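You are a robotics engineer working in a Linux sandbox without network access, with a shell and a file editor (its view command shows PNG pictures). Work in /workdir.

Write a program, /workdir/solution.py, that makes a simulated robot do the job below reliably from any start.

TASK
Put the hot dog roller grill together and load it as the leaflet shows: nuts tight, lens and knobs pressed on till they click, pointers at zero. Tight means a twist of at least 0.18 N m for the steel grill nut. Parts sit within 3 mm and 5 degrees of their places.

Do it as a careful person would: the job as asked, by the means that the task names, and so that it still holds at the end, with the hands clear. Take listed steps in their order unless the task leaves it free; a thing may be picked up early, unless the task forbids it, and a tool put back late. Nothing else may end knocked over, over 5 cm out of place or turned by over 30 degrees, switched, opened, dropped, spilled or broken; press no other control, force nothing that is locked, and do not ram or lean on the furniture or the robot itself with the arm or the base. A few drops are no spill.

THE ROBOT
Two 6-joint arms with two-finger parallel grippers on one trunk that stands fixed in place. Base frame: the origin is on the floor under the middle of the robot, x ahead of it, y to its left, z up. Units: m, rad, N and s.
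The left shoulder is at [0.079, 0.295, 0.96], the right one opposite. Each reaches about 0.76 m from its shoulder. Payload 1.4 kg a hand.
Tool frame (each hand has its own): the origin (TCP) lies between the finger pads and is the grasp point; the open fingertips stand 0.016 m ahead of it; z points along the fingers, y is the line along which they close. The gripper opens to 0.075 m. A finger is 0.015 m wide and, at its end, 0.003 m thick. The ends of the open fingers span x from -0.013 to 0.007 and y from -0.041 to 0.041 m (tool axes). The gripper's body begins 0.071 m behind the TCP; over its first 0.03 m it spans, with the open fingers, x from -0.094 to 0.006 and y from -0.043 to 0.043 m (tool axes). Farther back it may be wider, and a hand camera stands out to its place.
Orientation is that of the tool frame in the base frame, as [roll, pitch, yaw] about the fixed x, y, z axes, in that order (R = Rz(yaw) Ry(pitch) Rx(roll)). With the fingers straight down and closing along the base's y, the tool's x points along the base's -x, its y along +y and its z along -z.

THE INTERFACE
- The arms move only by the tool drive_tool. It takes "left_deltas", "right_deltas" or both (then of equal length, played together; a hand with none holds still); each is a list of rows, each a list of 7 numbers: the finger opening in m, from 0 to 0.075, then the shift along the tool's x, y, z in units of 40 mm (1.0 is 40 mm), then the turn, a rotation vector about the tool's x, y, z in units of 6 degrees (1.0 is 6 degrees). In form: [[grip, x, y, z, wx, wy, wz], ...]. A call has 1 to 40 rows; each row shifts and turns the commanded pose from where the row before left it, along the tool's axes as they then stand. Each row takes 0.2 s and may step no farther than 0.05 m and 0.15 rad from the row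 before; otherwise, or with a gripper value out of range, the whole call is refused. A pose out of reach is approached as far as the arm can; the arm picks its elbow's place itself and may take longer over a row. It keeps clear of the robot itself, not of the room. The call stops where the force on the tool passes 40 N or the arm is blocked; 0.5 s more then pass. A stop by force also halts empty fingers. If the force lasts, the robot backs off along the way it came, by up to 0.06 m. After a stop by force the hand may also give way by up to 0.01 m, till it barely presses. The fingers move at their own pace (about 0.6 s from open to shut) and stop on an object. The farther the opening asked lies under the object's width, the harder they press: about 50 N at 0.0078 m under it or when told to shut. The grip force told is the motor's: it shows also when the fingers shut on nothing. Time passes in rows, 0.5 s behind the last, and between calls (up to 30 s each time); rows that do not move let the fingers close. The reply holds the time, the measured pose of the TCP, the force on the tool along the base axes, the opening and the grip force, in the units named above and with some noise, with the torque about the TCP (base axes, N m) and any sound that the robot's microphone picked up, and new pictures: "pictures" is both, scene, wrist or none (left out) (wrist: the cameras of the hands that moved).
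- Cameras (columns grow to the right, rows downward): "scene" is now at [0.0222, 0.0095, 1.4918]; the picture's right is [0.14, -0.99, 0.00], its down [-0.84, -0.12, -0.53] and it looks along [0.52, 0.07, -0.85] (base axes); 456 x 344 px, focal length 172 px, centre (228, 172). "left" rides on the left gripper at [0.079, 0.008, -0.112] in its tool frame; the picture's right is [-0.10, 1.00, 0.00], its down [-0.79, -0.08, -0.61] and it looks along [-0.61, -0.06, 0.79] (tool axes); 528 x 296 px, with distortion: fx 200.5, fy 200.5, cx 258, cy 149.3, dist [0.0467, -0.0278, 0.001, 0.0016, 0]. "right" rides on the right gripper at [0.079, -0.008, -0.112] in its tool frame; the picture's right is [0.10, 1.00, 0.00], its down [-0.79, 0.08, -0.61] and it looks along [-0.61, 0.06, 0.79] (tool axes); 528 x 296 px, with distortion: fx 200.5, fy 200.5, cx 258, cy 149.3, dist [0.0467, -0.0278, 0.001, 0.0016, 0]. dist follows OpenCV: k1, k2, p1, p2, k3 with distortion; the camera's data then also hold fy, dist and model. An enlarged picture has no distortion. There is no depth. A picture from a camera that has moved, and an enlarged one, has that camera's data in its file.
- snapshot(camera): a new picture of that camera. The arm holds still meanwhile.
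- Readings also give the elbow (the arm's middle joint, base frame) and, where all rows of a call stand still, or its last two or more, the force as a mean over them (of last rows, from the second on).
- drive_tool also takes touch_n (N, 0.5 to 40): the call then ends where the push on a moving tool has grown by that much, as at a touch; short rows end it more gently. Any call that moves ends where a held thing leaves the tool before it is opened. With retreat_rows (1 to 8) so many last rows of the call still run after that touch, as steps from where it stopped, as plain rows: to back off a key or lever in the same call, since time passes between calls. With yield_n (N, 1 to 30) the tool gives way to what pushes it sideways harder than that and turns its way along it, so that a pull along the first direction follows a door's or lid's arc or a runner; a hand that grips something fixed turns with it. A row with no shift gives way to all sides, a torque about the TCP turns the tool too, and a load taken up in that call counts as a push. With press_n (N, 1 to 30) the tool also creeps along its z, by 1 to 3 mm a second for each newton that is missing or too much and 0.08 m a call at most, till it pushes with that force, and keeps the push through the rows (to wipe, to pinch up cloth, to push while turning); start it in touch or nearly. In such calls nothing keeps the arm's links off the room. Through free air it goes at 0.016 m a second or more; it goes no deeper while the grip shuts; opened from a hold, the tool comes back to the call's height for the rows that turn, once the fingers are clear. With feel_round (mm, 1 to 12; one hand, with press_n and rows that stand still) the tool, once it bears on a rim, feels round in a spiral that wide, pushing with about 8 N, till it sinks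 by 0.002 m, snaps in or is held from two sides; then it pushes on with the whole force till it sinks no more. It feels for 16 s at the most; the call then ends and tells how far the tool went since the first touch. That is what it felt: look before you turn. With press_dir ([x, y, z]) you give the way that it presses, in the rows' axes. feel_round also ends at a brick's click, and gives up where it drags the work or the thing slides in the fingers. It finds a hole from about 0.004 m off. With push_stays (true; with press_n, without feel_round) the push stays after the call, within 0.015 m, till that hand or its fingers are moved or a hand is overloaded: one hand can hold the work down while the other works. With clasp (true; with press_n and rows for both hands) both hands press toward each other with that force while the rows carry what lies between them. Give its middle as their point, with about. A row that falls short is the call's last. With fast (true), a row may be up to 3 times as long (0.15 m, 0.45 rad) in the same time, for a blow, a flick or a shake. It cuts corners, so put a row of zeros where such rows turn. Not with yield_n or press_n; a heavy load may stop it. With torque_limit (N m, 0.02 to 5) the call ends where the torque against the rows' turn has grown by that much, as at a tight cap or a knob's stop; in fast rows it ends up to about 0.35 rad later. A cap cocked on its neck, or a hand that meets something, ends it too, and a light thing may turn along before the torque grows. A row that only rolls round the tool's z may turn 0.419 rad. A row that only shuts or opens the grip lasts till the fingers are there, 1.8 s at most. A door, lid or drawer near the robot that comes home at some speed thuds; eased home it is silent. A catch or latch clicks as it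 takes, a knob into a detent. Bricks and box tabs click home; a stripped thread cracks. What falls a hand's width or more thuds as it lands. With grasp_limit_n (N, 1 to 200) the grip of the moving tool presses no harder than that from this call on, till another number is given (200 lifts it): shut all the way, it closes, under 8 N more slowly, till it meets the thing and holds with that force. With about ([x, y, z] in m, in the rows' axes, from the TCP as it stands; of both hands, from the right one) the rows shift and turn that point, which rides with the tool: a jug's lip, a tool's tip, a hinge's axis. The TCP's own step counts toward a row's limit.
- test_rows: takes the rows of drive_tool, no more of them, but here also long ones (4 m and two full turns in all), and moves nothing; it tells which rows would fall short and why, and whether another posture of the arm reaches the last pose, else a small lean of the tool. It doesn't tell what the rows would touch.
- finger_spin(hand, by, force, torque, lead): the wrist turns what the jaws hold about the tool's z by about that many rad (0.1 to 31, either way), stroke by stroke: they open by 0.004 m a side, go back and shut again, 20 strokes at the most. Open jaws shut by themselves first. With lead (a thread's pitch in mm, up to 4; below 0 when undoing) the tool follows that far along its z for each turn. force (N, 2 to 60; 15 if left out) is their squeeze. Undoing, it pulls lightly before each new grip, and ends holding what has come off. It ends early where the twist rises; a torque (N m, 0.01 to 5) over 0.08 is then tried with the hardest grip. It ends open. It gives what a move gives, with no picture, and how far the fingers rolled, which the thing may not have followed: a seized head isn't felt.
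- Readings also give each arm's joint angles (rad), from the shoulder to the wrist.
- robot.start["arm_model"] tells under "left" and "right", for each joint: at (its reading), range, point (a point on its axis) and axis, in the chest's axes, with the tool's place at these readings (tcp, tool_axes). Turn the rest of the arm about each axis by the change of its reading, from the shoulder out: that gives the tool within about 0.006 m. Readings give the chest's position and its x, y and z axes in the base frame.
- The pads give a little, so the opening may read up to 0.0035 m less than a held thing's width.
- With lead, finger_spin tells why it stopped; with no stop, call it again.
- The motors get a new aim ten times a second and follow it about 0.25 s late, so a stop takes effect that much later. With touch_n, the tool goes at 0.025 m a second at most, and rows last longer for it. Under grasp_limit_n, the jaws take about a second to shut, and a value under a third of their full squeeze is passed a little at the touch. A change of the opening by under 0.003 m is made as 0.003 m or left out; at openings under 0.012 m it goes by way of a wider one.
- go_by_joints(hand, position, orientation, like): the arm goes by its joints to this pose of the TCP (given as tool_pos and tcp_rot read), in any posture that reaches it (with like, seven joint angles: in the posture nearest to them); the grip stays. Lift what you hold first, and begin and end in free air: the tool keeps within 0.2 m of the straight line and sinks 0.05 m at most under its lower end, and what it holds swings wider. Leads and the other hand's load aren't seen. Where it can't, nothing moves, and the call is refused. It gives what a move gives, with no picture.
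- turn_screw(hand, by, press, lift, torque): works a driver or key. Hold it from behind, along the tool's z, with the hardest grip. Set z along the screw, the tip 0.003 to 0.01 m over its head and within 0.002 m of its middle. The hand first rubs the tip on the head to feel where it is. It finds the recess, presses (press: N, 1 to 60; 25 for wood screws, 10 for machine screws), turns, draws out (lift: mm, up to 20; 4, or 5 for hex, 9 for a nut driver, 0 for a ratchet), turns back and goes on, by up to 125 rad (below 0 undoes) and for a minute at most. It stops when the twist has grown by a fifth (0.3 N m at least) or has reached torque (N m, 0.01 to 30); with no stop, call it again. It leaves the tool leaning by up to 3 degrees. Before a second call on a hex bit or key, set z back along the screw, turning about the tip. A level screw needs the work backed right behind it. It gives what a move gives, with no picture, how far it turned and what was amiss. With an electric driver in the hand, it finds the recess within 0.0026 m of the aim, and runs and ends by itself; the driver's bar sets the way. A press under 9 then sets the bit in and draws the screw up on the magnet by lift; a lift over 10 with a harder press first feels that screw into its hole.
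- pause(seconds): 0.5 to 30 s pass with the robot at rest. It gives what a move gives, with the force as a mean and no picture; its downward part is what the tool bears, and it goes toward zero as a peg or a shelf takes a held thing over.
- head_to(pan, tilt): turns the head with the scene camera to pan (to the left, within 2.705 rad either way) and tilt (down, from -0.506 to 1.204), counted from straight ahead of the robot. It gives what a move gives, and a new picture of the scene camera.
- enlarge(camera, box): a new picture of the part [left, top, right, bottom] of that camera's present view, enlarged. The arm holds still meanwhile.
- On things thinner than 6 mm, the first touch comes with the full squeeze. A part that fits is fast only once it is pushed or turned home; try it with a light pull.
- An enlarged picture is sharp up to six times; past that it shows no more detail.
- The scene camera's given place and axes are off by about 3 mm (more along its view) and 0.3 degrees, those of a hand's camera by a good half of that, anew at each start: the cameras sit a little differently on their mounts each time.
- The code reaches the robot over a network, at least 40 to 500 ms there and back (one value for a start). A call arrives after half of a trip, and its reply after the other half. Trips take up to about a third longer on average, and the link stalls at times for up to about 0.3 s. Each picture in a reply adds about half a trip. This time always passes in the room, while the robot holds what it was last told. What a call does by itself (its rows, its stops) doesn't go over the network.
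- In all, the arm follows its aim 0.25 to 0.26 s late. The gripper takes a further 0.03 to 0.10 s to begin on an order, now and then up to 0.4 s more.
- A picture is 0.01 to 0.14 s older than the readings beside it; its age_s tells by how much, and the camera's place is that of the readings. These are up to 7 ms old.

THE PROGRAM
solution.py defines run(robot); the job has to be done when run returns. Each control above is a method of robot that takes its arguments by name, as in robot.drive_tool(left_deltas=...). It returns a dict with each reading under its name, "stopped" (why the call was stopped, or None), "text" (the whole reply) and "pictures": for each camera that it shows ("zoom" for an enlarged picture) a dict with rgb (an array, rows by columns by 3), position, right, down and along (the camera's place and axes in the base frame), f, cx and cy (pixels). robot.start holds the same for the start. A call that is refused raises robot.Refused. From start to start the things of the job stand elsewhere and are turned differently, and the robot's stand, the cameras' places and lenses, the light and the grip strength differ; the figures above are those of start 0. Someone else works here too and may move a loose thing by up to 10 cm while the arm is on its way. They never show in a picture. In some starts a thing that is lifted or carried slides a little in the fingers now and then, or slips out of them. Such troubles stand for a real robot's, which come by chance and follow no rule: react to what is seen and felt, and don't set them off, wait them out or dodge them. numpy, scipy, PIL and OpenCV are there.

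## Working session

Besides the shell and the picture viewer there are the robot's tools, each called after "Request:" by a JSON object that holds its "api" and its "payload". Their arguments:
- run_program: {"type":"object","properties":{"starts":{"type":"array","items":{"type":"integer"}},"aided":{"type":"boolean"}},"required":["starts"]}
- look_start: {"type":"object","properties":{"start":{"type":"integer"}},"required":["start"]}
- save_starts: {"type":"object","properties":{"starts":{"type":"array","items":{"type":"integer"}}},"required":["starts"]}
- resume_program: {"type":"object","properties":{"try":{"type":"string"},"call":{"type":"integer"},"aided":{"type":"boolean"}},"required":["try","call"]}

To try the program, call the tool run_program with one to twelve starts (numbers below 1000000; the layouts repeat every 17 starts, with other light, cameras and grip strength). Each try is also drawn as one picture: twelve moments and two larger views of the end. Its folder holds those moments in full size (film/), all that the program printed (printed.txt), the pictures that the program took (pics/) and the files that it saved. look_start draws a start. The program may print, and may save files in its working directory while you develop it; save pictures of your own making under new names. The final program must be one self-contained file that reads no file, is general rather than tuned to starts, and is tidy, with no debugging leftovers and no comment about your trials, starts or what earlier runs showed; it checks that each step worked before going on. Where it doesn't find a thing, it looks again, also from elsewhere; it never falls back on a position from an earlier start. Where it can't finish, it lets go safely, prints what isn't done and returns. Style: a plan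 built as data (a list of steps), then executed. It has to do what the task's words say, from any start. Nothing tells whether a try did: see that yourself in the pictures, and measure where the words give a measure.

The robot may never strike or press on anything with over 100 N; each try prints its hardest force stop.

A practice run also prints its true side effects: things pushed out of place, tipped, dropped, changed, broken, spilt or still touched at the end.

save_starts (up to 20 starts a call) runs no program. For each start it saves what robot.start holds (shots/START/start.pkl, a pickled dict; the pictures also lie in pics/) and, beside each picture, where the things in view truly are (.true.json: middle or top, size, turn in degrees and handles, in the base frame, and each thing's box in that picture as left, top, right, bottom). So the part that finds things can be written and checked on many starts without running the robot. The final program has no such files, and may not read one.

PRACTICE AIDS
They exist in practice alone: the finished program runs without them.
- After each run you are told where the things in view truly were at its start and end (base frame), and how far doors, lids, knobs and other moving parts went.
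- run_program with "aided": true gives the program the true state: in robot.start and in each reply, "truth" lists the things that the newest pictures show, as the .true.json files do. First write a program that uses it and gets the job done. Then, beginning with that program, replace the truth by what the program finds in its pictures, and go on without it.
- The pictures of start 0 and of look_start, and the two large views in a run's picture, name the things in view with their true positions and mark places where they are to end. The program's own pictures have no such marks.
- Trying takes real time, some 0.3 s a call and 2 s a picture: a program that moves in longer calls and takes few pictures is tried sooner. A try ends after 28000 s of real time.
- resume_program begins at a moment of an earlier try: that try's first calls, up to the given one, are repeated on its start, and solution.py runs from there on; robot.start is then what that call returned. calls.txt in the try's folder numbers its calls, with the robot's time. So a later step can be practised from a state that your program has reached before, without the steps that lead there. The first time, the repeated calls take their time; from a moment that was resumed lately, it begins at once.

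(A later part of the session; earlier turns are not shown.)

```bash
cd /workdir; cat src/i_scene*
```

```text
# ---------------------------------------------------------------- the scene

NEIGHBOURS = neighbours_shape()


@dataclass(eq=False)
class Thing:
    kind: Kind
    T: np.ndarray
    doubt: np.ndarray  # covariance of T
    placed: bool = False
    astray: bool = False  # it lies on the grill, but not as it should
    fast: bool = False  # it has snapped onto its post
    misses: int = 0  # how often a hand has not found it where it seemed to be
    blocks: int = 0  # how often it has not gone into its place
    slides: int = 0  # how often it has had to be slid
    unsure: bool = False  # it may have fallen over, and no hand has had a close look yet

    def fallen(self):
        return bool(self.kind.falls) and self.T[2, 2] < UPRIGHT

    def opening(self):
        """The opening (mm) at which the fingers come down around it."""
        return self.kind.width + (5 if self.astray else 2 * self.kind.play)


class Scene:
    """Where everything is believed to be."""

    def __init__(self, grill, leaflet):
        self.grill, self.leaflet, self.things = grill, leaflet, []
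        self.mistakes, self.vain = [], []  # where things were wrongly seen; poses at which a hand has failed
        self.fixtures = [(LEAFLET, leaflet), (NEIGHBOURS, leaflet)]
        self.daring = 0  # by how many mm a plan may cut into the margins around the hand

    def loose(self, kind):
        """The things of a kind that are still to be placed; one that is astray or fallen comes before all others."""
        things = [thing for thing in self.things if thing.kind is kind and not thing.placed]
        return [thing for thing in things if thing.astray] or [thing for thing in things if thing.fallen()] or things

    def stands(self, kind):
        """The places in which things of a kind were laid out."""
        return [T for shape, T in self.fixtures if shape is kind.stand]

    def move_grill(self, T):
        for thing in self.things:
            if thing.placed or thing.astray:
                thing.T = T @ inv(self.grill) @ thing.T
        self.grill = T

    def solids(self, but=()):
        things = [(thing.kind.shape, thing.T) for thing in self.things if thing not in but]
        return [(GRILL, self.grill), *self.fixtures, *things]

    def screens(self, but=(), margin=0.5 * MM):
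        """All that stands on the table and may hide something, except for the given things and shapes."""
        return [(shape, T, margin) for shape, T in self.solids(but) if shape not in but]

    @contextmanager
    def supposing(self, thing, T, *shapes):
        """For a while, the thing lies at T and further shapes are in the way."""
        before = thing.T, self.fixtures
        thing.T, self.fixtures = T, self.fixtures + [(shape, np.eye(4)) for shape in shapes]
        try:
            yield
        finally:
            thing.T, self.fixtures = before

    def gap(self, points, most, but=()):
        """For each set of points, its least distance from the table and from all that stands on it."""
        flat = points.reshape(-1, 3)
        gaps = np.minimum(flat[:, 2] - TABLE_Z + MM, most)
        for shape, T in self.solids(but):
            corners = apply(T, np.concatenate(shape.corners))
            near = np.flatnonzero(flat[:, 2] < corners[:, 2].max() + most)
            gaps[near] = np.minimum(gaps[near], shape.gap(apply(inv(T), flat[near]), most))
        return gaps.reshape(points.shape[:-1]).min(axis=-1, initial=most)

    def room(self, thing, poses, most):
        """The room beside a thing at each of many poses on the table."""
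        return self.gap(apply(shifted(poses, most * EZ), thing.kind.shape.surface()), most, [thing])

    def clearance(self, arm, q, opening, most=0.008, but=()):
        """The room around the arm and what it holds, at each set of joint readings."""
        elbow, wrist, tool = (arm.base(arm.x) @ T for T in links(arm.side, q + arm.x[arm.JOINTS] + arm.x[arm.PLAY]))
        parts = [(apply(tool, finger_points(opening)), 0), (apply(tool, body_points(opening)), 0.008),
                 (np.linspace(elbow[:, :3, 3], wrist[:, :3, 3], 6, axis=1), 0.045)]
        if arm.held and arm.held not in but:
            parts.append((apply(tool @ arm.in_hand(), arm.held.kind.shape.surface()), 0))
        return np.min([self.gap(points, most + bulk, [arm.held, *but]) - bulk for points, bulk in parts], axis=0)

    def opening_for(self, arm, q, thing):
        """The widest of the openings at which the fingers around a thing have the most room."""
        openings = (thing.kind.width + np.linspace(5, 2 * thing.kind.play, 6)) * MM
        rooms = np.array([self.clearance(arm, q[None], opening, 0.003, [thing])[0] for opening in openings])
        return openings[rooms > rooms.max() - 0.5 * MM][-1]

    def spots(self, but=()):
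        """Points on the table, 3 mm apart, where nothing known stands."""
        x, y = np.arange(-0.338, 0.19, 0.003), np.arange(-0.53, 0.53, 0.003)
        spots = apply(self.leaflet, np.c_[tuple(grid(x, y, [0]))])
        for shape, T in self.solids()[:2]:
            spots = spots[shape.gap(apply(inv(T), spots + 0.02 * EZ), 0.01) > 0.005]
        for T in self.mistakes:
            spots = spots[norm((spots - T[:3, 3])[:, :2]) > 0.008]
        for thing in self.things:
            spots = spots if thing in but else spots[~covered(thing.kind, thing.T, spots)]
        return spots

    def perches(self):
        """Points on top of the grill and of what it carries, 3 mm apart."""
        x, y, z = grid(np.arange(-102, 103, 3), np.arange(-126, 127, 3), np.arange(120, DECK_Z, -3))
        balls = apply(self.grill, np.c_[x, y, z] * MM).reshape(-1, len(np.unique(z)), 3)
        landed = (self.gap(balls[:, :, None], 0.008) < 0.007).argmax(axis=1)
        return balls[np.arange(len(balls)), landed] - 0.005 * EZ

    def places(self, thing, near):
        """Poses on the table, around a point, at which a thing would lie clear of all else."""
        x, y, yaw = grid(*[np.arange(-0.18, 0.181, 0.015)] * 2, np.arange(0, thing.kind.period or 1, 15) * DEG)
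        places = at(x + near[0], y + near[1], TABLE_Z + thing.kind.lie()[2, 3]) @ turn(EZ, yaw)
        places = places[(inv(self.leaflet) @ places)[:, 0, 3] > thing.kind.face[0] * MM - 0.34]
        corners = apply(shifted(places, 0.008 * EZ), np.concatenate(thing.kind.shape.corners)[:8])
        places = places[self.gap(corners, 0.008, [thing]) > 0.006]
        return places[self.room(thing, places, 0.008) > 0.006]


# ---------------------------------------------------------------- planning

def route(scene, arm, goal):
    """A way in joint space to the goal that draws the arm up and in as far as it needs to stay clear."""
    ends = np.array([arm.q, goal])
    drawn_in = (READY - ends) * (0, 1, 1, 1, 1, 0)
    best = None
    for shares in itertools.product((0, 0.2, 0.45, 0.8), repeat=2):
        if best and sum(shares) > best[0]:
            continue
        path = np.array([ends[0], *(ends + drawn_in * np.array(shares)[:, None]), ends[1]])
        q = np.concatenate([np.linspace(a, b, n, endpoint=False) for a, b, n in zip(path, path[1:], (4, 22, 4))])
        tools = forward(arm.side, np.r_[ends, q])[:, :3, 3]
        wanted = np.minimum(0.035, 0.004 + 0.3 * norm(tools[2:, None] - tools[:2]).min(axis=1))
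        short = (wanted - scene.clearance(arm, q, max(arm.opening, arm.width), 0.035)).clip(0)
        cost = sum(shares) + ((short / 0.005) ** 2).sum()
        if not best or cost < best[0]:
            best = cost, path[1:]
    return best[1]


def rate_tools(scene, arm, tools, opening, lift, but=(), least=4, brushing=np.inf):
    """The cost of bringing the open hand down to each of many poses; infinite out of reach.

    The arm has to have least mm of its range left; brushing is the cost of a finger's touching something.
    """
    flat = tools.reshape(-1, 4, 4)
    q, room = arm.solve(flat)
    room = np.minimum(room, arm.solve(shifted(flat, lift * MM * EZ))[1] + 0.003) / MM
    costs = np.full(len(flat), np.inf)
    rows = np.flatnonzero(room > least)
    rows = rows[off_body(arm.side, q[rows])]
    for part in np.array_split(rows, len(rows) // 300 + 1) if len(rows) else ():
        clear = scene.clearance(arm, q[part], opening * MM, but=but) / MM
        costs[part] = 0.1 * (6 - clear).clip(0) ** 2 + 25 / room[part]
        costs[part] += np.where(clear > 0.3 - scene.daring, 0, brushing)
        costs[part] += ((q[part, 2] - Arm.TIGHT_BEND).clip(0) / (6 * DEG)) ** 2
        for vain in scene.vain:
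            costs[part] += 7 * np.exp(-norm(offset(vain, flat[part]) / np.repeat((0.02, 25 * DEG), 3)) ** 2)
    return costs.reshape(tools.shape[:-2])


def lean(tools):
    """How far (degrees) the line between the fingers is from level."""
    return np.abs(np.arcsin(tools[..., 2, 1].clip(-1, 1))) / DEG


def cheapest(tools, costs):
    """For each hold (the last axis of costs), its best pose of the tool and the cost of that."""
    tools, costs = tools.reshape(-1, *tools.shape[-3:]), costs.reshape(-1, costs.shape[-1])
    best = costs.argmin(axis=0), np.arange(costs.shape[1])
    return tools[best], costs[best]


def rate_drops(scene, arm, thing, home, holds, **limits):
    """For each hold, the best pose of the tool with the thing at home, and its cost."""
    kind, held = thing.kind, arm.held
    tools = home @ kind.twins[:, None] @ holds
    with scene.supposing(thing, home):
        arm.held = None
        costs = rate_tools(scene, arm, tools, kind.width + 5, kind.entry + 8, **limits)
        arm.held = held
    return cheapest(tools, costs + (lean(tools) / 25) ** 2)


def rate_picks(scene, arm, thing, holds):
    """For each hold, the best pose of the tool on the thing where it lies, and its cost."""
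    kind = thing.kind
    pads = pose(p=apply(holds, [(0, 0, 0.01)])[:, 0])
    gripped = thing.T @ kind.twins[:, None, None] @ pads @ kind.twists[:, None] @ inv(pads)
    tools = gripped @ holds
    costs = rate_tools(scene, arm, tools, thing.opening(), 20, brushing=10 if thing.astray else np.inf)
    costs += (lean(tools) / 20) ** 2
    costs += (norm(offset(np.eye(4), kind.twists))[:, None] / (15 * DEG)) ** 2
    twisted = np.isfinite(costs) & (norm(offset(np.eye(4), kind.twists)) > DEG)[:, None]
    costs[twisted] += np.where(scene.room(thing, gripped[twisted], 5 * MM) > 0, 0, np.inf)
    return cheapest(tools, costs)


def short_of_middle(holds):
    """How far each hold lies from the middle of the thing, toward the side from which the hand comes."""
    return np.einsum("ij,ij->i", holds[:, :3, 3], unit(holds[:, :3, 0] * (1, 1, 0)))


def rate_holds(holds):
    """Holds near the middle of a thing and from above are the surer ones."""
    return (short_of_middle(holds) / 0.04) ** 2 + (np.arccos(-holds[:, 2, 2]) / (35 * DEG)) ** 2


@dataclass
class Choice:
    """The holds among which an arm may choose, and what each costs."""
    arm: Arm
    holds: np.ndarray
    costs: np.ndarray

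    def best(self, count, outer=False):
        """The cheapest holds; with outer, those that leave room for a second hand come first."""
        order = np.argsort(self.costs - 100 * outer * short_of_middle(self.holds))
        order = order[:min(count, np.isfinite(self.costs).sum())]
        return Choice(self.arm, self.holds[order], self.costs[order])

    def reach(self, kind, poses):
        """For each pose of a thing, the room that is left in the arm's range at the easiest of the holds."""
        return np.array([self.arm.solve(T @ kind.twins[:, None] @ self.holds)[1].max() for T in poses])


@dataclass
class Grasp:
    arm: Arm
    thing: Thing
    hold: np.ndarray
    tool: np.ndarray
    cost: float


@dataclass
class Relay:
    """One hand takes a thing as it can and brings it to a place, where the next takes it as it should."""
    first: Grasp
    tool: np.ndarray
    second: Choice
    in_air: bool
    cost: float


@dataclass
class Pull:
    """A shut fingertip comes down at the tool pose start and draws a thing along by the shift way, to the pose end."""
    arm: Arm
    thing: Thing
    start: np.ndarray
    way: np.ndarray
    push: float
    end: np.ndarray
    cost: float


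def least(plans):
    """The cheapest of the plans that can be carried out, or None."""
    return min([plan for plan in plans if plan and np.isfinite(plan.cost)], key=lambda plan: plan.cost, default=None)


def final_holds(scene, arm, thing, home):
    """The holds with which an arm can put a thing at home."""
    holds = thing.kind.holds
    return Choice(arm, holds, rate_holds(holds) + rate_drops(scene, arm, thing, home, holds)[1]).best(160)


def plan_grasp(scene, thing, choice):
    if not len(choice.holds):
        return None
    tools, costs = rate_picks(scene, choice.arm, thing, choice.holds)
    i = (costs + choice.costs).argmin()
    return least([Grasp(choice.arm, thing, choice.holds[i], tools[i], costs[i] + choice.costs[i])])


def plan_relay(scene, giver, thing, second, in_air):
    """The best way to set a thing down elsewhere on the table, or to pass it from hand to hand in the air."""
    kind = thing.kind
    if not len(second.holds) or (giver is second.arm if in_air else kind.stand):
        return None
    first = Choice(giver, kind.holds, rate_picks(scene, giver, thing, kind.holds)[1] + rate_holds(kind.holds))
    first, taker = first.best(12 if in_air else 40, in_air), second.best(20, in_air)
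    if not len(first.holds):
        return None
    x, y, yaw = grid((0.34, 0.4), (-0.06, 0, 0.06), (-20, 0, 20))
    places = at(x, y, TABLE_Z + 0.18) @ turn(EZ, (90 + yaw) * DEG) if in_air else scene.places(thing, thing.T[:, 3])
    reach = np.minimum(first.reach(kind, places), taker.reach(kind, places))
    order = np.argsort(norm(places[:, :2, 3] - thing.T[:2, 3]) - 15 * np.minimum(reach, 0.03))
    relays = []
    for place in places[order[reach[order] > 0.004][:40]]:
        tools, costs = rate_drops(scene, giver, thing, place, first.holds)
        for i in np.argsort(costs + first.costs)[:4 if in_air else 1]:
            if np.isfinite(costs[i]):
                hand = [arm_shape(giver.side, inverse(giver.side, tools[i])[0], kind.width * MM)] * in_air
                with scene.supposing(thing, place, *hand):
                    grasp = plan_grasp(scene, thing, taker)
                if grasp:
                    grasp, cost = plan_grasp(scene, thing, Choice(giver, first.holds[[i]], first.costs[[i]])), grasp.cost
                    relays.append(Relay(grasp, tools[i], second, in_air, first.costs[i] + costs[i] + cost))
        if len(relays) > 11:
            break
    return least(relays)


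def rate_upright_tools(scene, arm, thing, poses, holds):
    """For each hold, the best pose of the tool, from above, on a thing at any of the poses; and its cost."""
    tools, most_lean = poses[:, None] @ holds, 35 if on_grill(poses[0]) else 5
    costs, fair = np.full(tools.shape[:2], np.inf), (lean(tools) < most_lean) & (tools[..., 2, 2] < -0.55)
    costs[fair] = rate_tools(scene, arm, tools[fair], thing.opening(), 20, [thing])
    return cheapest(tools, costs + 1.5 * (lean(tools) / most_lean) ** 2 + (1 + tools[..., 2, 2]) ** 2 * 10)


def turnings(scene, arm, thing, lies):
    """For each lie, the best way to take a fallen thing and to set it down so nearby, or None."""
    angle, depth = grid(np.arange(-180, 180, 5), (0, 3, 6))
    holds = at(z=thing.kind.waist * MM) @ turn(EY, angle * DEG) @ FINGERS_DOWN @ at(z=(depth - TIP_Z) * MM)
    picks, costs = rate_upright_tools(scene, arm, thing, thing.T @ ALL_ROUND, holds)
    able = np.isfinite(costs)
    holds, picks, costs = holds[able], picks[able], (costs + (6 - depth) / 3)[able]
    places = scene.places(thing, thing.T[:, 3])
    places = places[np.argsort(norm(places[:, :2, 3] - thing.T[:2, 3]) - 20 * scene.room(thing, places, 0.02))[:90:15]]
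    for lie in lies if len(holds) and len(places) else ():
        poses = (places[:, None] @ at(z=MM) @ lie).reshape(-1, 4, 4)
        drops, more = rate_upright_tools(scene, arm, thing, np.r_[poses, poses @ turn(EZ, np.pi)], holds)
        i = (costs + more).argmin()
        yield least([Relay(Grasp(arm, thing, holds[i], picks[i], 0), drops[i], None, False, costs[i] + more[i])])


def plan_righting(scene, arms, thing):
    """The best way to stand a fallen thing up; or else to lay it so that it can be, or to move its neighbour away."""
    def stand_up():
        lies = [ALL_ROUND[::2] @ thing.kind.lie(askew) for askew in (0, 10, 20, 30)]
        relays = [replace(relay, cost=relay.cost + 3 * i) for arm in arms
                  for i, relay in enumerate(turnings(scene, arm, thing, lies)) if relay]
        return least(relays)

    def on_side():
        lies = ALL_ROUND[::3, None] @ [thing.kind.lie(angle) for angle in (90, 100)]
        relays = [relay for arm in arms for relay in turnings(scene, arm, thing, lies) if relay]
        for relay in sorted(relays, key=lambda relay: relay.cost):
            with scene.supposing(thing, relay.tool @ inv(relay.first.hold)):
                if stand_up():
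                    return relay
        return None

    def make_room():
        near = [other for other in scene.things if other.kind.falls and not (other.placed or other.fallen())
                and norm(offset(other.T, thing.T)[:2]) < 0.05]
        return least(relay for other in near for arm in arms
                     for relay in turnings(scene, arm, other, [ALL_ROUND[::3] @ other.kind.lie()]))

    return stand_up() or on_side() or make_room()


def fingertip_poses(arm, point, tilts, turns):
    """Poses of the shut hand, tilted away from the shoulder, with its lowest corner on a point; and their costs."""
    side, tilt, roll = grid((-25, 0, 25), tilts, turns)
    toward = np.arctan2(*(point - shoulder(arm.side))[1::-1])
    tools = turn(EZ, toward + side * DEG) @ FINGERS_DOWN @ turn(EY, -tilt * DEG) @ turn(EZ, roll * DEG)
    corners = apply(tools, finger_points(0)[:20])
    lowest = corners[np.arange(len(tools)), corners[..., 2].argmin(axis=1)]
    return shifted(tools, point - lowest), (tilt / 45) ** 4 + (side / 40) ** 2


def drawn(T, catch, way, radius):
    """The poses that a thing passes as it slides on the table, caught at a point of its own and drawn along way."""
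    poses, step = [T], way / 8
    for _ in range(8):
        r = T[:3, :3] @ catch
        shift = (radius ** 2 * step + (r @ step) * r) / (radius ** 2 + r @ r)
        T = nudged(T, np.r_[shift, np.cross(r, shift) / radius ** 2])
        poses.append(T)
    return np.array(poses)


def ways_to_draw(arm, thing):
    """Where a fingertip comes down, its way, how hard it presses on top (0 at an edge) and the poses that result."""
    kind, radius = thing.kind, 0.62 * np.hypot(*thing.kind.face[:2]) * MM
    for (*catch, x, y), slant, far in itertools.product(kind.catches, (-15, 0, 15), (0.02, 0.035, 0.05, 0.07, 0.1)):
        point, inward = apply(thing.T, catch), thing.T[:3, :3] @ (x, y, 0)
        way = far * apply(turn(EZ, slant * DEG), inward if x or y else unit((shoulder(arm.side) - point) * (1, 1, 0)))
        poses = drawn(thing.T, np.multiply(catch, (1, 1, 0)), way, radius)
        if not (x or y):
            yield point, way, 4, poses
        elif poses[-1, :3, :3] @ (x, y, 0) @ way > np.cos(30 * DEG) * far:
            yield point - 0.01 * unit(way), way + 0.008 * unit(way), 0, poses


def plan_pull(scene, arm, thing, final):
    """The pull after which a thing is best to take, or else the one that brings it nearest."""
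    kind, options, pulls = thing.kind, [], []
    anyhow = Choice(arm, kind.holds, rate_holds(kind.holds) + 10)
    tilted = Choice(arm, kind.holds, np.abs(np.arccos(-kind.holds[:, 2, 2]) - 35 * DEG)).best(30)

    def ease(T):
        return np.mean([min(choice.reach(kind, [T])[0], 0.025) for choice in (final, tilted) if len(choice.holds)])

    for point, way, push, poses in ways_to_draw(arm, thing):
        options.append((10 * norm(way) + 3 * push - 150 * ease(poses[-1]), point, way, push, poses))
    for cost, point, way, push, poses in sorted(options, key=lambda option: option[0]):
        room = scene.room(thing, poses[1:], 5 * MM).min()
        if room < min(MM, scene.room(thing, poses[:1], 5 * MM)[0]):
            continue
        turns = (-60, -45, -30, 30, 45, 60) if push else (-90, -60, 0, 60, 90)
        tools, costs = fingertip_poses(arm, point, np.arange(20, 66, 5), turns)
        for shift in (0 * way, way):
            costs = costs + rate_tools(scene, arm, shifted(tools, shift), 0, 15, [thing]) / 2
        if np.isfinite(costs.min()):
            with scene.supposing(thing, poses[-1]):
                grasp = plan_grasp(scene, thing, final) or plan_grasp(scene, thing, anyhow)
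            cost += costs.min() - room / (3 * MM) + (grasp.cost if grasp else 40) / 2
            if grasp or ease(poses[-1]) > ease(thing.T) + 5 * MM:
                pulls.append(Pull(arm, thing, tools[costs.argmin()], way, push, poses[-1], cost))
        if len(pulls) == 16:
            break
    return least(pulls)


def plan_fetch(scene, arms, things, home, lenience):
    """The next thing to do to get one of the things into a hand that can put it at home."""
    if things[0].fallen():
        return plan_righting(scene, arms, things[0])
    finals = [final_holds(scene, arm, things[0], home) for arm in arms]
    allowed = min(final.costs.min(initial=np.inf) for final in finals) + lenience
    grasp = least(plan_grasp(scene, thing, final) for thing in things for final in finals)
    if grasp and (grasp.cost < allowed + 8 or things[0].astray):
        return grasp
    ways = list(itertools.product(things, arms, finals))
    relay = least(plan_relay(scene, arm, thing, final, False) for thing, arm, final in ways)
    if not relay and not grasp:
        relay = least(plan_relay(scene, arm, thing, final, True) for thing, arm, final in ways)
    if things[0].astray or relay and relay.cost < allowed + 20:
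        return relay
    return least(plan_pull(scene, arm, thing, final) for thing, arm, final in ways if arm is final.arm) or grasp or relay


def plan_press(scene, arm, thing, top):
    """The pose at which an arm's shut fingertips best press on the top of a thing."""
    tools, costs = fingertip_poses(arm, top, (15, 20, 25), [0])
    costs = costs * 10 + rate_tools(scene, arm, tools, 0, 20, [thing]) + 3 * (not arm.calibrated)
    return Grasp(arm, thing, None, tools[costs.argmin()], costs.min() + norm(arm.tool()[:3, 3] - top))


def plan_strokes(scene, arm, nut):
    """The longest clockwise stroke about a nut's axis that the hand can make, as poses of the tool."""
    tilt, yaw = np.arange(10, 41, 5), np.arange(56, -57, -8)
    toward = np.arctan2(*(nut.T[:3, 3] - shoulder(arm.side))[1::-1]) / DEG
    tools = at(*nut.T[:3, 3]) @ pinch((0, 0, 12), toward + yaw, tilt[:, None], 5)
    able = np.isfinite(rate_tools(scene, arm, tools, 50, 10, [nut], 9))
    runs = [list(run) for row in zip(tools, able) for ok, run in itertools.groupby(zip(*row), lambda p: p[1]) if ok]
    return np.array([tool for tool, _ in max(runs, key=len, default=[])])
```

```bash
cd /workdir; sed -n 1,370p src/j_job.py
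```

```text
# ---------------------------------------------------------------- looking for things with the head

class Lookout:
    """Builds the scene from the head's pictures, and keeps it up to date."""

    def __init__(self, robot):
        self.robot, self.head = robot, Head(robot)
        self.scene = self.first_view = None
        self.arms = [Arm(robot, side) for side in SIDES]

    def travel(self, arm, q):
        """Swing an arm to the given joint angles, with the other one out of its way."""
        for other in self.arms:
            if other is not arm and not other.held and min(norm(other.q - PARKED), norm(other.q - RAISED)) > 0.2:
                other.swing(route(self.scene, other, PARKED), 0.035)
        arm.swing(route(self.scene, arm, q), 0.025 if arm.held else 0.035)

    def bulk(self):
        """The parts of the robot, as screens for the head's views."""
        return [(shape, np.eye(4), 0.008) for shape in (CHEST, *[arm.shape() for arm in self.arms])]

    def head_screens(self):
        placed = [(thing.kind.shape, thing.T) for thing in self.scene.things if thing.placed]
        return [(shape, T, 0.002) for shape, T in self.scene.solids()[:2] + placed] + self.bulk()

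    def clear_view(self, points):
        """Take the arms out of the head's way."""
        for arm in self.arms:
            postures = arm.q, PARKED, RAISED
            hidden = [arm_shape(arm.side, q).hides(self.head.wide.camera[:3, 3], points, 0.01).mean() for q in postures]
            best = np.argmin(np.add(hidden, (0, 0.01, 0.02)))
            if best:
                self.travel(arm, postures[best])

    def panorama(self):
        self.clear_view(self.scene.spots()[::37])
        return stitch(self.head.tiles(self.scene.leaflet), self.scene.leaflet, (-0.42, 0.24), (-0.6, 0.6))

    def survey(self):
        """Find the grill and all the parts."""
        for arm in self.arms:
            arm.swing([PARKED], 0.035)
        grill = self.head.find_grill()
        self.scene = Scene(grill, self.head.find_leaflet(grill))
        self.first_view, screens = self.panorama(), self.head_screens()
        for kind in KINDS:
            for T in search(kind, self.first_view, self.scene.spots(), screens, kind.count):
                self.scene.things.append(Thing(kind, T, resting(kind, T, 2.5, 1.5)))
                self.scene.fixtures += [(kind.stand, level(T, T[2, 3]))] if kind.stand else []

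    def sight(self, kind, view, spots, screens):
        """Add to the scene a thing of the kind that a view shows at one of the spots. Returns it, or None."""
        stands = self.scene.stands(kind)
        for T in search(kind, view, spots, screens, 1, stands):
            thing = Thing(kind, T, resting(kind, T, 3, 2), astray=on_grill(T), unsure=bool(kind.falls))
            if stands and not any(in_row(T, place) for place in stands):
                ray = T[:3, 3] - view.camera[:3, 3]
                lower = ray * (kind.lie()[2, 3] - kind.rest * MM) / ray[2]
                thing.T = shifted(T, lower * (self.scene.room(thing, shifted(T, lower)[None], MM)[0] > 0))
                thing.doubt += spread((0, 0, 2), (0, 2, 0), T)
                thing.doubt[:3, :3] += 0.3 * np.outer(lower, lower)
            self.scene.things.append(thing)
            return thing
        return None

    def find_again(self, thing):
        """Look for a thing near where it was, and return it. If it isn't there, it is lost until a wider search."""
        scene, middle = self.scene, level(thing.T, TABLE_Z)[:3, 3]
        self.clear_view(padded(middle, 0.1))
        scene.things.remove(thing)
        scene.mistakes += [thing.T] * (thing.misses > 2)
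        spots = scene.spots()
        found = self.sight(thing.kind, self.head.view(padded(middle, 0.2)), spots[norm(spots - middle) < 0.15],
                           self.head_screens())
        if found and norm(offset(thing.T, found.T)[:2]) < 0.008:
            found.misses = thing.misses
        return found

    def glance(self):
        """The head's view of the grill."""
        view = self.head.view(padded(apply(self.scene.grill, np.concatenate(GRILL.corners)), 0.01))
        view.screens = self.bulk()
        return view

    def overview(self, kind=None):
        """The head's view of a kind of thing on the grill, with its camera set right by the grill's edges."""
        grill, view = self.scene.grill, self.glance()
        parts = [(thing.kind.shape, thing.T, MM) for thing in self.scene.things if thing.placed]
        fit = locate(GRILL, grill, spread(2, 0.3), [view], parts, enough=0.45)
        if fit.share < 0.25 and fit.count > 60:
            raise Trouble("the grill isn't where it was")
        view.camera = grill @ inv(fit.T) @ view.camera
        if kind is WIENER:
            view.by_colour()
        return view

    def follow_grill(self):
        """Find the grill again, if it has been moved."""
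        grill = self.scene.grill
        for _ in range(2):
            with suppress(Trouble):
                return self.overview()
            self.clear_view(padded(grill[:3, 3], 0.15))
        view = self.head.view(padded(grill[:3, 3], 0.25))
        fit = locate(GRILL, grill, spread((50, 50, 0.5), (0.1, 0.1, 8)), [view], self.bulk(), samples=12000)
        if fit.share > 0.35:
            self.scene.move_grill(level(fit.T, TABLE_Z))


# ---------------------------------------------------------------- handling things

class Hands(Lookout):
    """Takes things up and puts them down, guided by the hands' cameras."""

    # Where to aim at each try to seat a part: mm along and across the camera's view.
    SEEKING = (0, 0), (0, 0), (1.2, 0), (-1.2, 0), (0, 1.2), (0, -1.2), (2.4, 0), (-2.4, 0)

    def __init__(self, robot):
        super().__init__(robot)
        self.thing = None  # the one that is being fetched or carried
        self.before = None  # the head's view of the grill before that thing came near it

    def travel_to(self, arm, tool):
        self.travel(arm, arm.solve(tool)[0])

    def hover(self, arm, target, tilt, roll, far):
        """Point the open hand at a target from about so far, tilted away from the shoulder and rolled (degrees)."""
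        toward = np.arctan2(*(target - shoulder(arm.side))[1::-1])
        more, back = grid(np.arange(-45, 31, 5), np.arange(0, 0.3, 0.03))
        tools = (at(*target) @ turn(EZ, toward) @ FINGERS_DOWN @ turn(EY, -(tilt + more) * DEG)
                 @ turn(EZ, roll * DEG) @ at(z=-far - back))
        q, room = arm.solve(tools)
        able = (room > 0.01) & off_body(arm.side, q) & (q[:, 2] < Arm.TIGHT_BEND)
        able &= self.scene.clearance(arm, q, 0.075, 0.05) > 0.045
        if able.any():
            arm.opening = 0.075
            self.travel(arm, q[np.where(able, np.abs(more) / 200 + back, np.inf).argmin()])

    # -- looking with the hands

    def screens(self, arm, but=()):
        """All that may hide something from a hand's camera, except for the given things and shapes."""
        near = [(hand_shape(arm.width), arm.tool())] + ([(arm.held.kind.shape, arm.load())] if arm.held else [])
        return [(shape, T, 2 * MM) for shape, T in near if shape not in but] + self.scene.screens([arm.held, *but])

    def see_grill(self, arm, view, **search):
        """Correct an arm by the grill's edges. Where many should show but don't fit, its errors are sought anew."""
        grill, screens, known = self.scene.grill, self.screens(arm, [GRILL]), arm.P.copy()
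        plain = len(view.visible(GRILL, grill, screens)[0]) > 150
        fit = arm.observe(GRILL, lambda x: grill, [view], spread(0.1, 0.03), screens, 0.35 + 0.08 * plain, **search)
        if plain and not fit:
            self.overview()
            arm.P[arm.BASE, arm.BASE] += spread(8, 0.8)
            fit = arm.observe(GRILL, lambda x: grill, [view], spread(0.1, 0.03), screens, 0.5, samples=5000)
            arm.P = arm.P if fit else known
        return fit

    def calibrate(self, arm):
        """Learn where the hand's camera sits, and how the arm's readings differ from its true pose."""
        if arm.calibrated:
            return
        target, fits = apply(self.scene.grill, (-0.02, 0, 0.05)), []
        for stance in ((25, 0, 0.22), (40, 60, 0.15), (25, -60, 0.15)):
            self.hover(arm, target, *stance)
            if not any(fits):
                view = arm.view(apply(arm.tool(), finger_points(arm.width)[:70]), 2)
                arm.observe(finger_outlines(arm.width), arm.tool, [view], spread(0.3, 0.2))
                self.see_grill(arm, arm.view(padded(target, 0.25)), samples=5000)
            fits.append(self.see_grill(arm, arm.view(apply(self.scene.grill, np.concatenate(GRILL.corners)))))
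        if not any(fits):
            raise Trouble(f"the {arm.side} hand's camera doesn't make out the grill")
        arm.calibrated = True

    def see_thing(self, arm, thing):
        kind = thing.kind
        view = arm.view(padded(apply(thing.T, kind.shape.surface()), 0.012))
        fit = arm.observe(kind.shape, lambda x: thing.T, [view], thing.doubt, self.screens(arm, [thing]),
                          kind.plain + 0.1 * (kind in (PAN, COVER)) - 0.05 * thing.misses)
        if not fit:
            thing.misses += 1
            raise Trouble(f"the {kind.name} isn't where it was")
        thing.T = fit.T @ pointing(kind, view, fit.T)

    def see_held(self, arm):
        """Look how the load sits in the fingers, where it may have slid."""
        kind = arm.held.kind
        view = arm.view(padded(apply(arm.load(), kind.shape.surface()), 0.008))
        screens = [screen for screen in self.screens(arm) if screen[0] is not kind.shape]
        for slide in (1, 2.5, 7):
            arm.P[arm.GRIP, arm.GRIP] += spread((2, 0, 2), (0, 2.5 if kind.period else 1.5, 0)) * slide ** 2
            if arm.observe(kind.shape, arm.load, [view], spread(0.05, 0.03), screens, kind.plain, enough=0.9):
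                arm.grip = arm.grip if arm.held.fallen() else arm.grip @ pointing(kind, view, arm.load())
                arm.held.misses = 0
                return
        arm.set_grip(arm.in_hand(), spread(2, 2))
        arm.held.misses += 1
        raise Trouble(f"the {kind.name} doesn't show in the fingers as it should")

    def see_from_above(self, arm):
        """Let the head tell where the load is along its length, which the hand's camera sees end on."""
        along = np.r_[0.0015 * arm.in_hand()[:3, 0], 0, 0, 0]
        arm.P[arm.GRIP, arm.GRIP] += np.outer(along, along)
        kind = arm.held.kind
        arm.observe(kind.shape, arm.load, [self.overview(kind)], spread(0.6, 0.4), riding=False, enough=1)

    def aim_at(self, arm, goal):
        """Look at the load and at the grill around its goal."""
        self.see_held(arm)
        self.see_grill(arm, arm.view(padded(apply(np.array([arm.load(), goal]), arm.held.kind.shape.surface()), 0.025)))

    def look_from(self, target, stance, radius):
        """The view of a target, from a stance over it, of the hand that is nearer to it."""
        arm = min(self.arms, key=lambda arm: norm(target - shoulder(arm.side)))
        self.calibrate(arm)
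        self.hover(arm, target, *stance)
        view = arm.view(padded(target, radius))
        view.screens = [(hand_shape(arm.width), arm.tool(), 2 * MM)]
        return view

    def inspect(self, thing):
        """Look from two sides how a small thing lies. False if it isn't there; it is then taken out of the scene."""
        kind, spot = thing.kind, foot(thing.kind, thing.T)
        views = [self.look_from(spot + 0.01 * EZ, (20, roll, 0.05), 0.04) for roll in (60, -60)]
        fit = find_lie(kind, spot, views, self.scene.screens([thing], 2 * MM))
        if fit.share * min(fit.count / 100, 1) > 0.38:
            thing.T, thing.unsure = fit.T @ pointing(kind, views[0], fit.T), False
            thing.doubt, thing.astray = resting(kind, thing.T, 2.5, 1.5), on_grill(thing.T)
            return True
        self.scene.things.remove(thing)
        self.scene.mistakes.append(thing.T)
        return False

    def find_on_grill(self, lost):
        """Look for a lost thing where the grill has changed since it was taken up, and where it was last."""
        scene, kind = self.scene, lost.kind
        self.clear_view(apply(scene.grill, np.concatenate(GRILL.corners)))
        view, perches = self.glance(), scene.perches()
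        spots = novelties(view, self.before, perches, self.before.screens)[:3]
        spots += list(perches[norm((perches - lost.T[:3, 3])[:, :2]) < 2.5 * MM][:1])
        for spot in spots:
            if kind.falls:
                scene.things.append(Thing(kind, at(*spot), spread(7, 4), unsure=True))
                if self.inspect(scene.things[-1]):
                    return
            elif self.sight(kind, view, perches[norm(perches - spot) < kind.face[0] * MM], self.head_screens()):
                return

    def searches(self, kind):
        """Search the table for a thing of the kind, with the head and then the hands, pausing after each look."""
        scene, view, screens = self.scene, self.panorama(), self.head_screens()
        self.sight(kind, view, scene.spots(), screens)
        yield
        for spot in novelties(view, self.first_view, scene.spots(), screens + scene.screens()) if kind.falls else ():
            scene.things.append(Thing(kind, at(*spot), spread(7, 4), unsure=True))
            yield
        y, x = grid((0.12, -0.12, 0.36, -0.36), (-0.25, -0.02))
        for target in [*[T[:3, 3] for T in scene.stands(kind)[:1]], *apply(scene.leaflet, np.c_[x, y, 0 * x])]:
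            view, spots = self.look_from(target, (15, 0, 0.25), 0.18), scene.spots()
            spots = spots[view.holds(view.project(spots), 20) & (norm(spots - target) < 0.27)]
            self.sight(kind, view, spots, scene.screens())
            yield

    def find(self, kind):
        """The loose things of a kind, sought anew if none is known."""
        for _ in itertools.chain([None], self.searches(kind)):
            for thing in [thing for thing in self.scene.things if thing.kind is kind and thing.unsure]:
                self.inspect(thing)
            if self.scene.loose(kind):
                return self.scene.loose(kind)
        raise Trouble(f"no {kind.name} is to be seen")

    # -- getting hold of a thing

    def fetch(self, kind, home):
        """Get a thing of the kind into a hand that can put it at home. Returns that arm."""
        for done in range(10):
            things = self.find(kind)
            for self.scene.daring in (0, 1.5, 3):
                plan = plan_fetch(self.scene, self.arms, things, home, 2 * done)
                if plan:
                    break
            else:
                self.thing = things[0]
                self.thing.misses += 2
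                break
            arms = [part.arm for part in (plan.first, plan.second) if part] if isinstance(plan, Relay) else [plan.arm]
            if all(arm.calibrated for arm in arms):
                with suppress(Replan):
                    {Grasp: self.pick, Relay: self.relay, Pull: self.pull}[type(plan)](plan)
            for arm in arms:
                self.calibrate(arm)
            if arms[-1].held:
                return arms[-1]
        raise Trouble(f"no hand gets hold of the {kind.name}")

    def approach(self, arm, thing, tool, opening):
        """Bring the hand over a pose on a thing and look. Returns that pose as the thing truly lies."""
        self.thing, on_thing, arm.opening = thing, inv(thing.T) @ tool, opening
        self.travel_to(arm, arm.above(tool, 0.045))
        self.see_thing(arm, thing)
        change, tool = offset(tool, thing.T @ on_thing), thing.T @ on_thing
        spoilt = norm(change[:3]) > 0.015 or norm(change[3:]) > 15 * DEG or arm.solve(tool)[1] < 3 * MM
        if spoilt and not any(other.held for other in self.arms):
            raise Replan(f"the {thing.kind.name} lies otherwise")
        return tool

    def pull(self, pull):
        arm, thing = pull.arm, pull.thing
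        start, before = self.approach(arm, thing, pull.start, 0), thing.T
        arm.settle(arm.above(start, 0.016), 1.5, 3, 2, 3)
        arm.settle(start, 2.5, 2, 3, 2)
        for share in (0.33, 0.67, 1):
            miss = arm.move(shifted(start, share * pull.way), 0.005, push=-pull.push * EZ)
            arm.correct(miss * (1, 1, 1, 0, 0, 0), 0.5)
        arm.move(shifted(start, pull.way), 0.005)
        arm.relax()
        arm.move(shifted(arm.tool(), 0.03 * EZ - 0.004 * unit(pull.way)))
        thing.T = pull.end
        found = self.find_again(thing)
        if found and norm(offset(before, found.T)[:3]) < norm(offset(before, pull.end)[:3]) / 4:
            self.scene.vain += [start] * 4

    def take_hold(self, grasp):
        """Shut the fingers on a thing where it lies."""
        arm, thing, kind = grasp.arm, grasp.thing, grasp.thing.kind
        opening = self.scene.opening_for(arm, arm.solve(grasp.tool)[0], thing) if thing.astray else thing.opening() * MM
        tool = self.approach(arm, thing, grasp.tool, opening)
        self.before = self.before or self.glance()
        self.scene.vain.append(tool)
        arm.correct(arm.move(arm.above(tool, 0.02)))
        for higher in np.add((0, 2.5), thing.astray * kind.shallower) * MM:
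            arm.settle(shifted(tool, higher * EZ), 1.5, 1.2, 1.0, 3 if thing.astray else 5)
            miss = offset(np.eye(4), inv(tool) @ arm.tool()) * (1, 0, 1, 0, 1, 0)
            if norm(miss[:3]) > 0.006 + higher:
                raise Trouble(f"the fingers don't get down to the {kind.name}")
            arm.jaws(0, grasp_limit_n=kind.squeeze)
            if arm.width < (kind.width + 3) * MM:
                break
            arm.jaws(opening)
        if not arm.grips(kind):
            thing.misses += 2
            raise Trouble(f"the fingers missed the {kind.name}")
        self.scene.vain.pop()
        arm.held, arm.sounds, thing.placed = thing, "", False
        arm.set_grip(inv(grasp.hold @ nudged(np.eye(4), miss)), spread((1, 0.6, 1), (1.5, 2, 1.5)))

    def pick(self, grasp, giver=None):
        """Take a thing up from where it lies, or from the other hand."""
        arm, thing = grasp.arm, grasp.thing
        self.take_hold(grasp)
        if giver:
            self.release(giver)
            self.travel(giver, PARKED)
        arm.lead, height = np.zeros(6), 0.035 + thing.astray * thing.kind.entry * MM / 2
        arm.move(arm.above(arm.tool(), height), 0.008)
        thing.astray = thing.fast = False
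        self.see_held(arm)

    def relay(self, relay):
        giver, thing = relay.first.arm, relay.first.thing
        self.pick(relay.first)
        if not relay.in_air:
            self.set_down(giver, relay.tool @ inv(relay.first.hold))
            return None if relay.second else self.find_again(thing)
        self.travel_to(giver, relay.tool)
        self.see_held(giver)
        thing.doubt = spread(3, 1.5)
        with self.scene.supposing(thing, giver.load(), giver.shape()):
            grasp = plan_grasp(self.scene, thing, relay.second)
            if not grasp:
```

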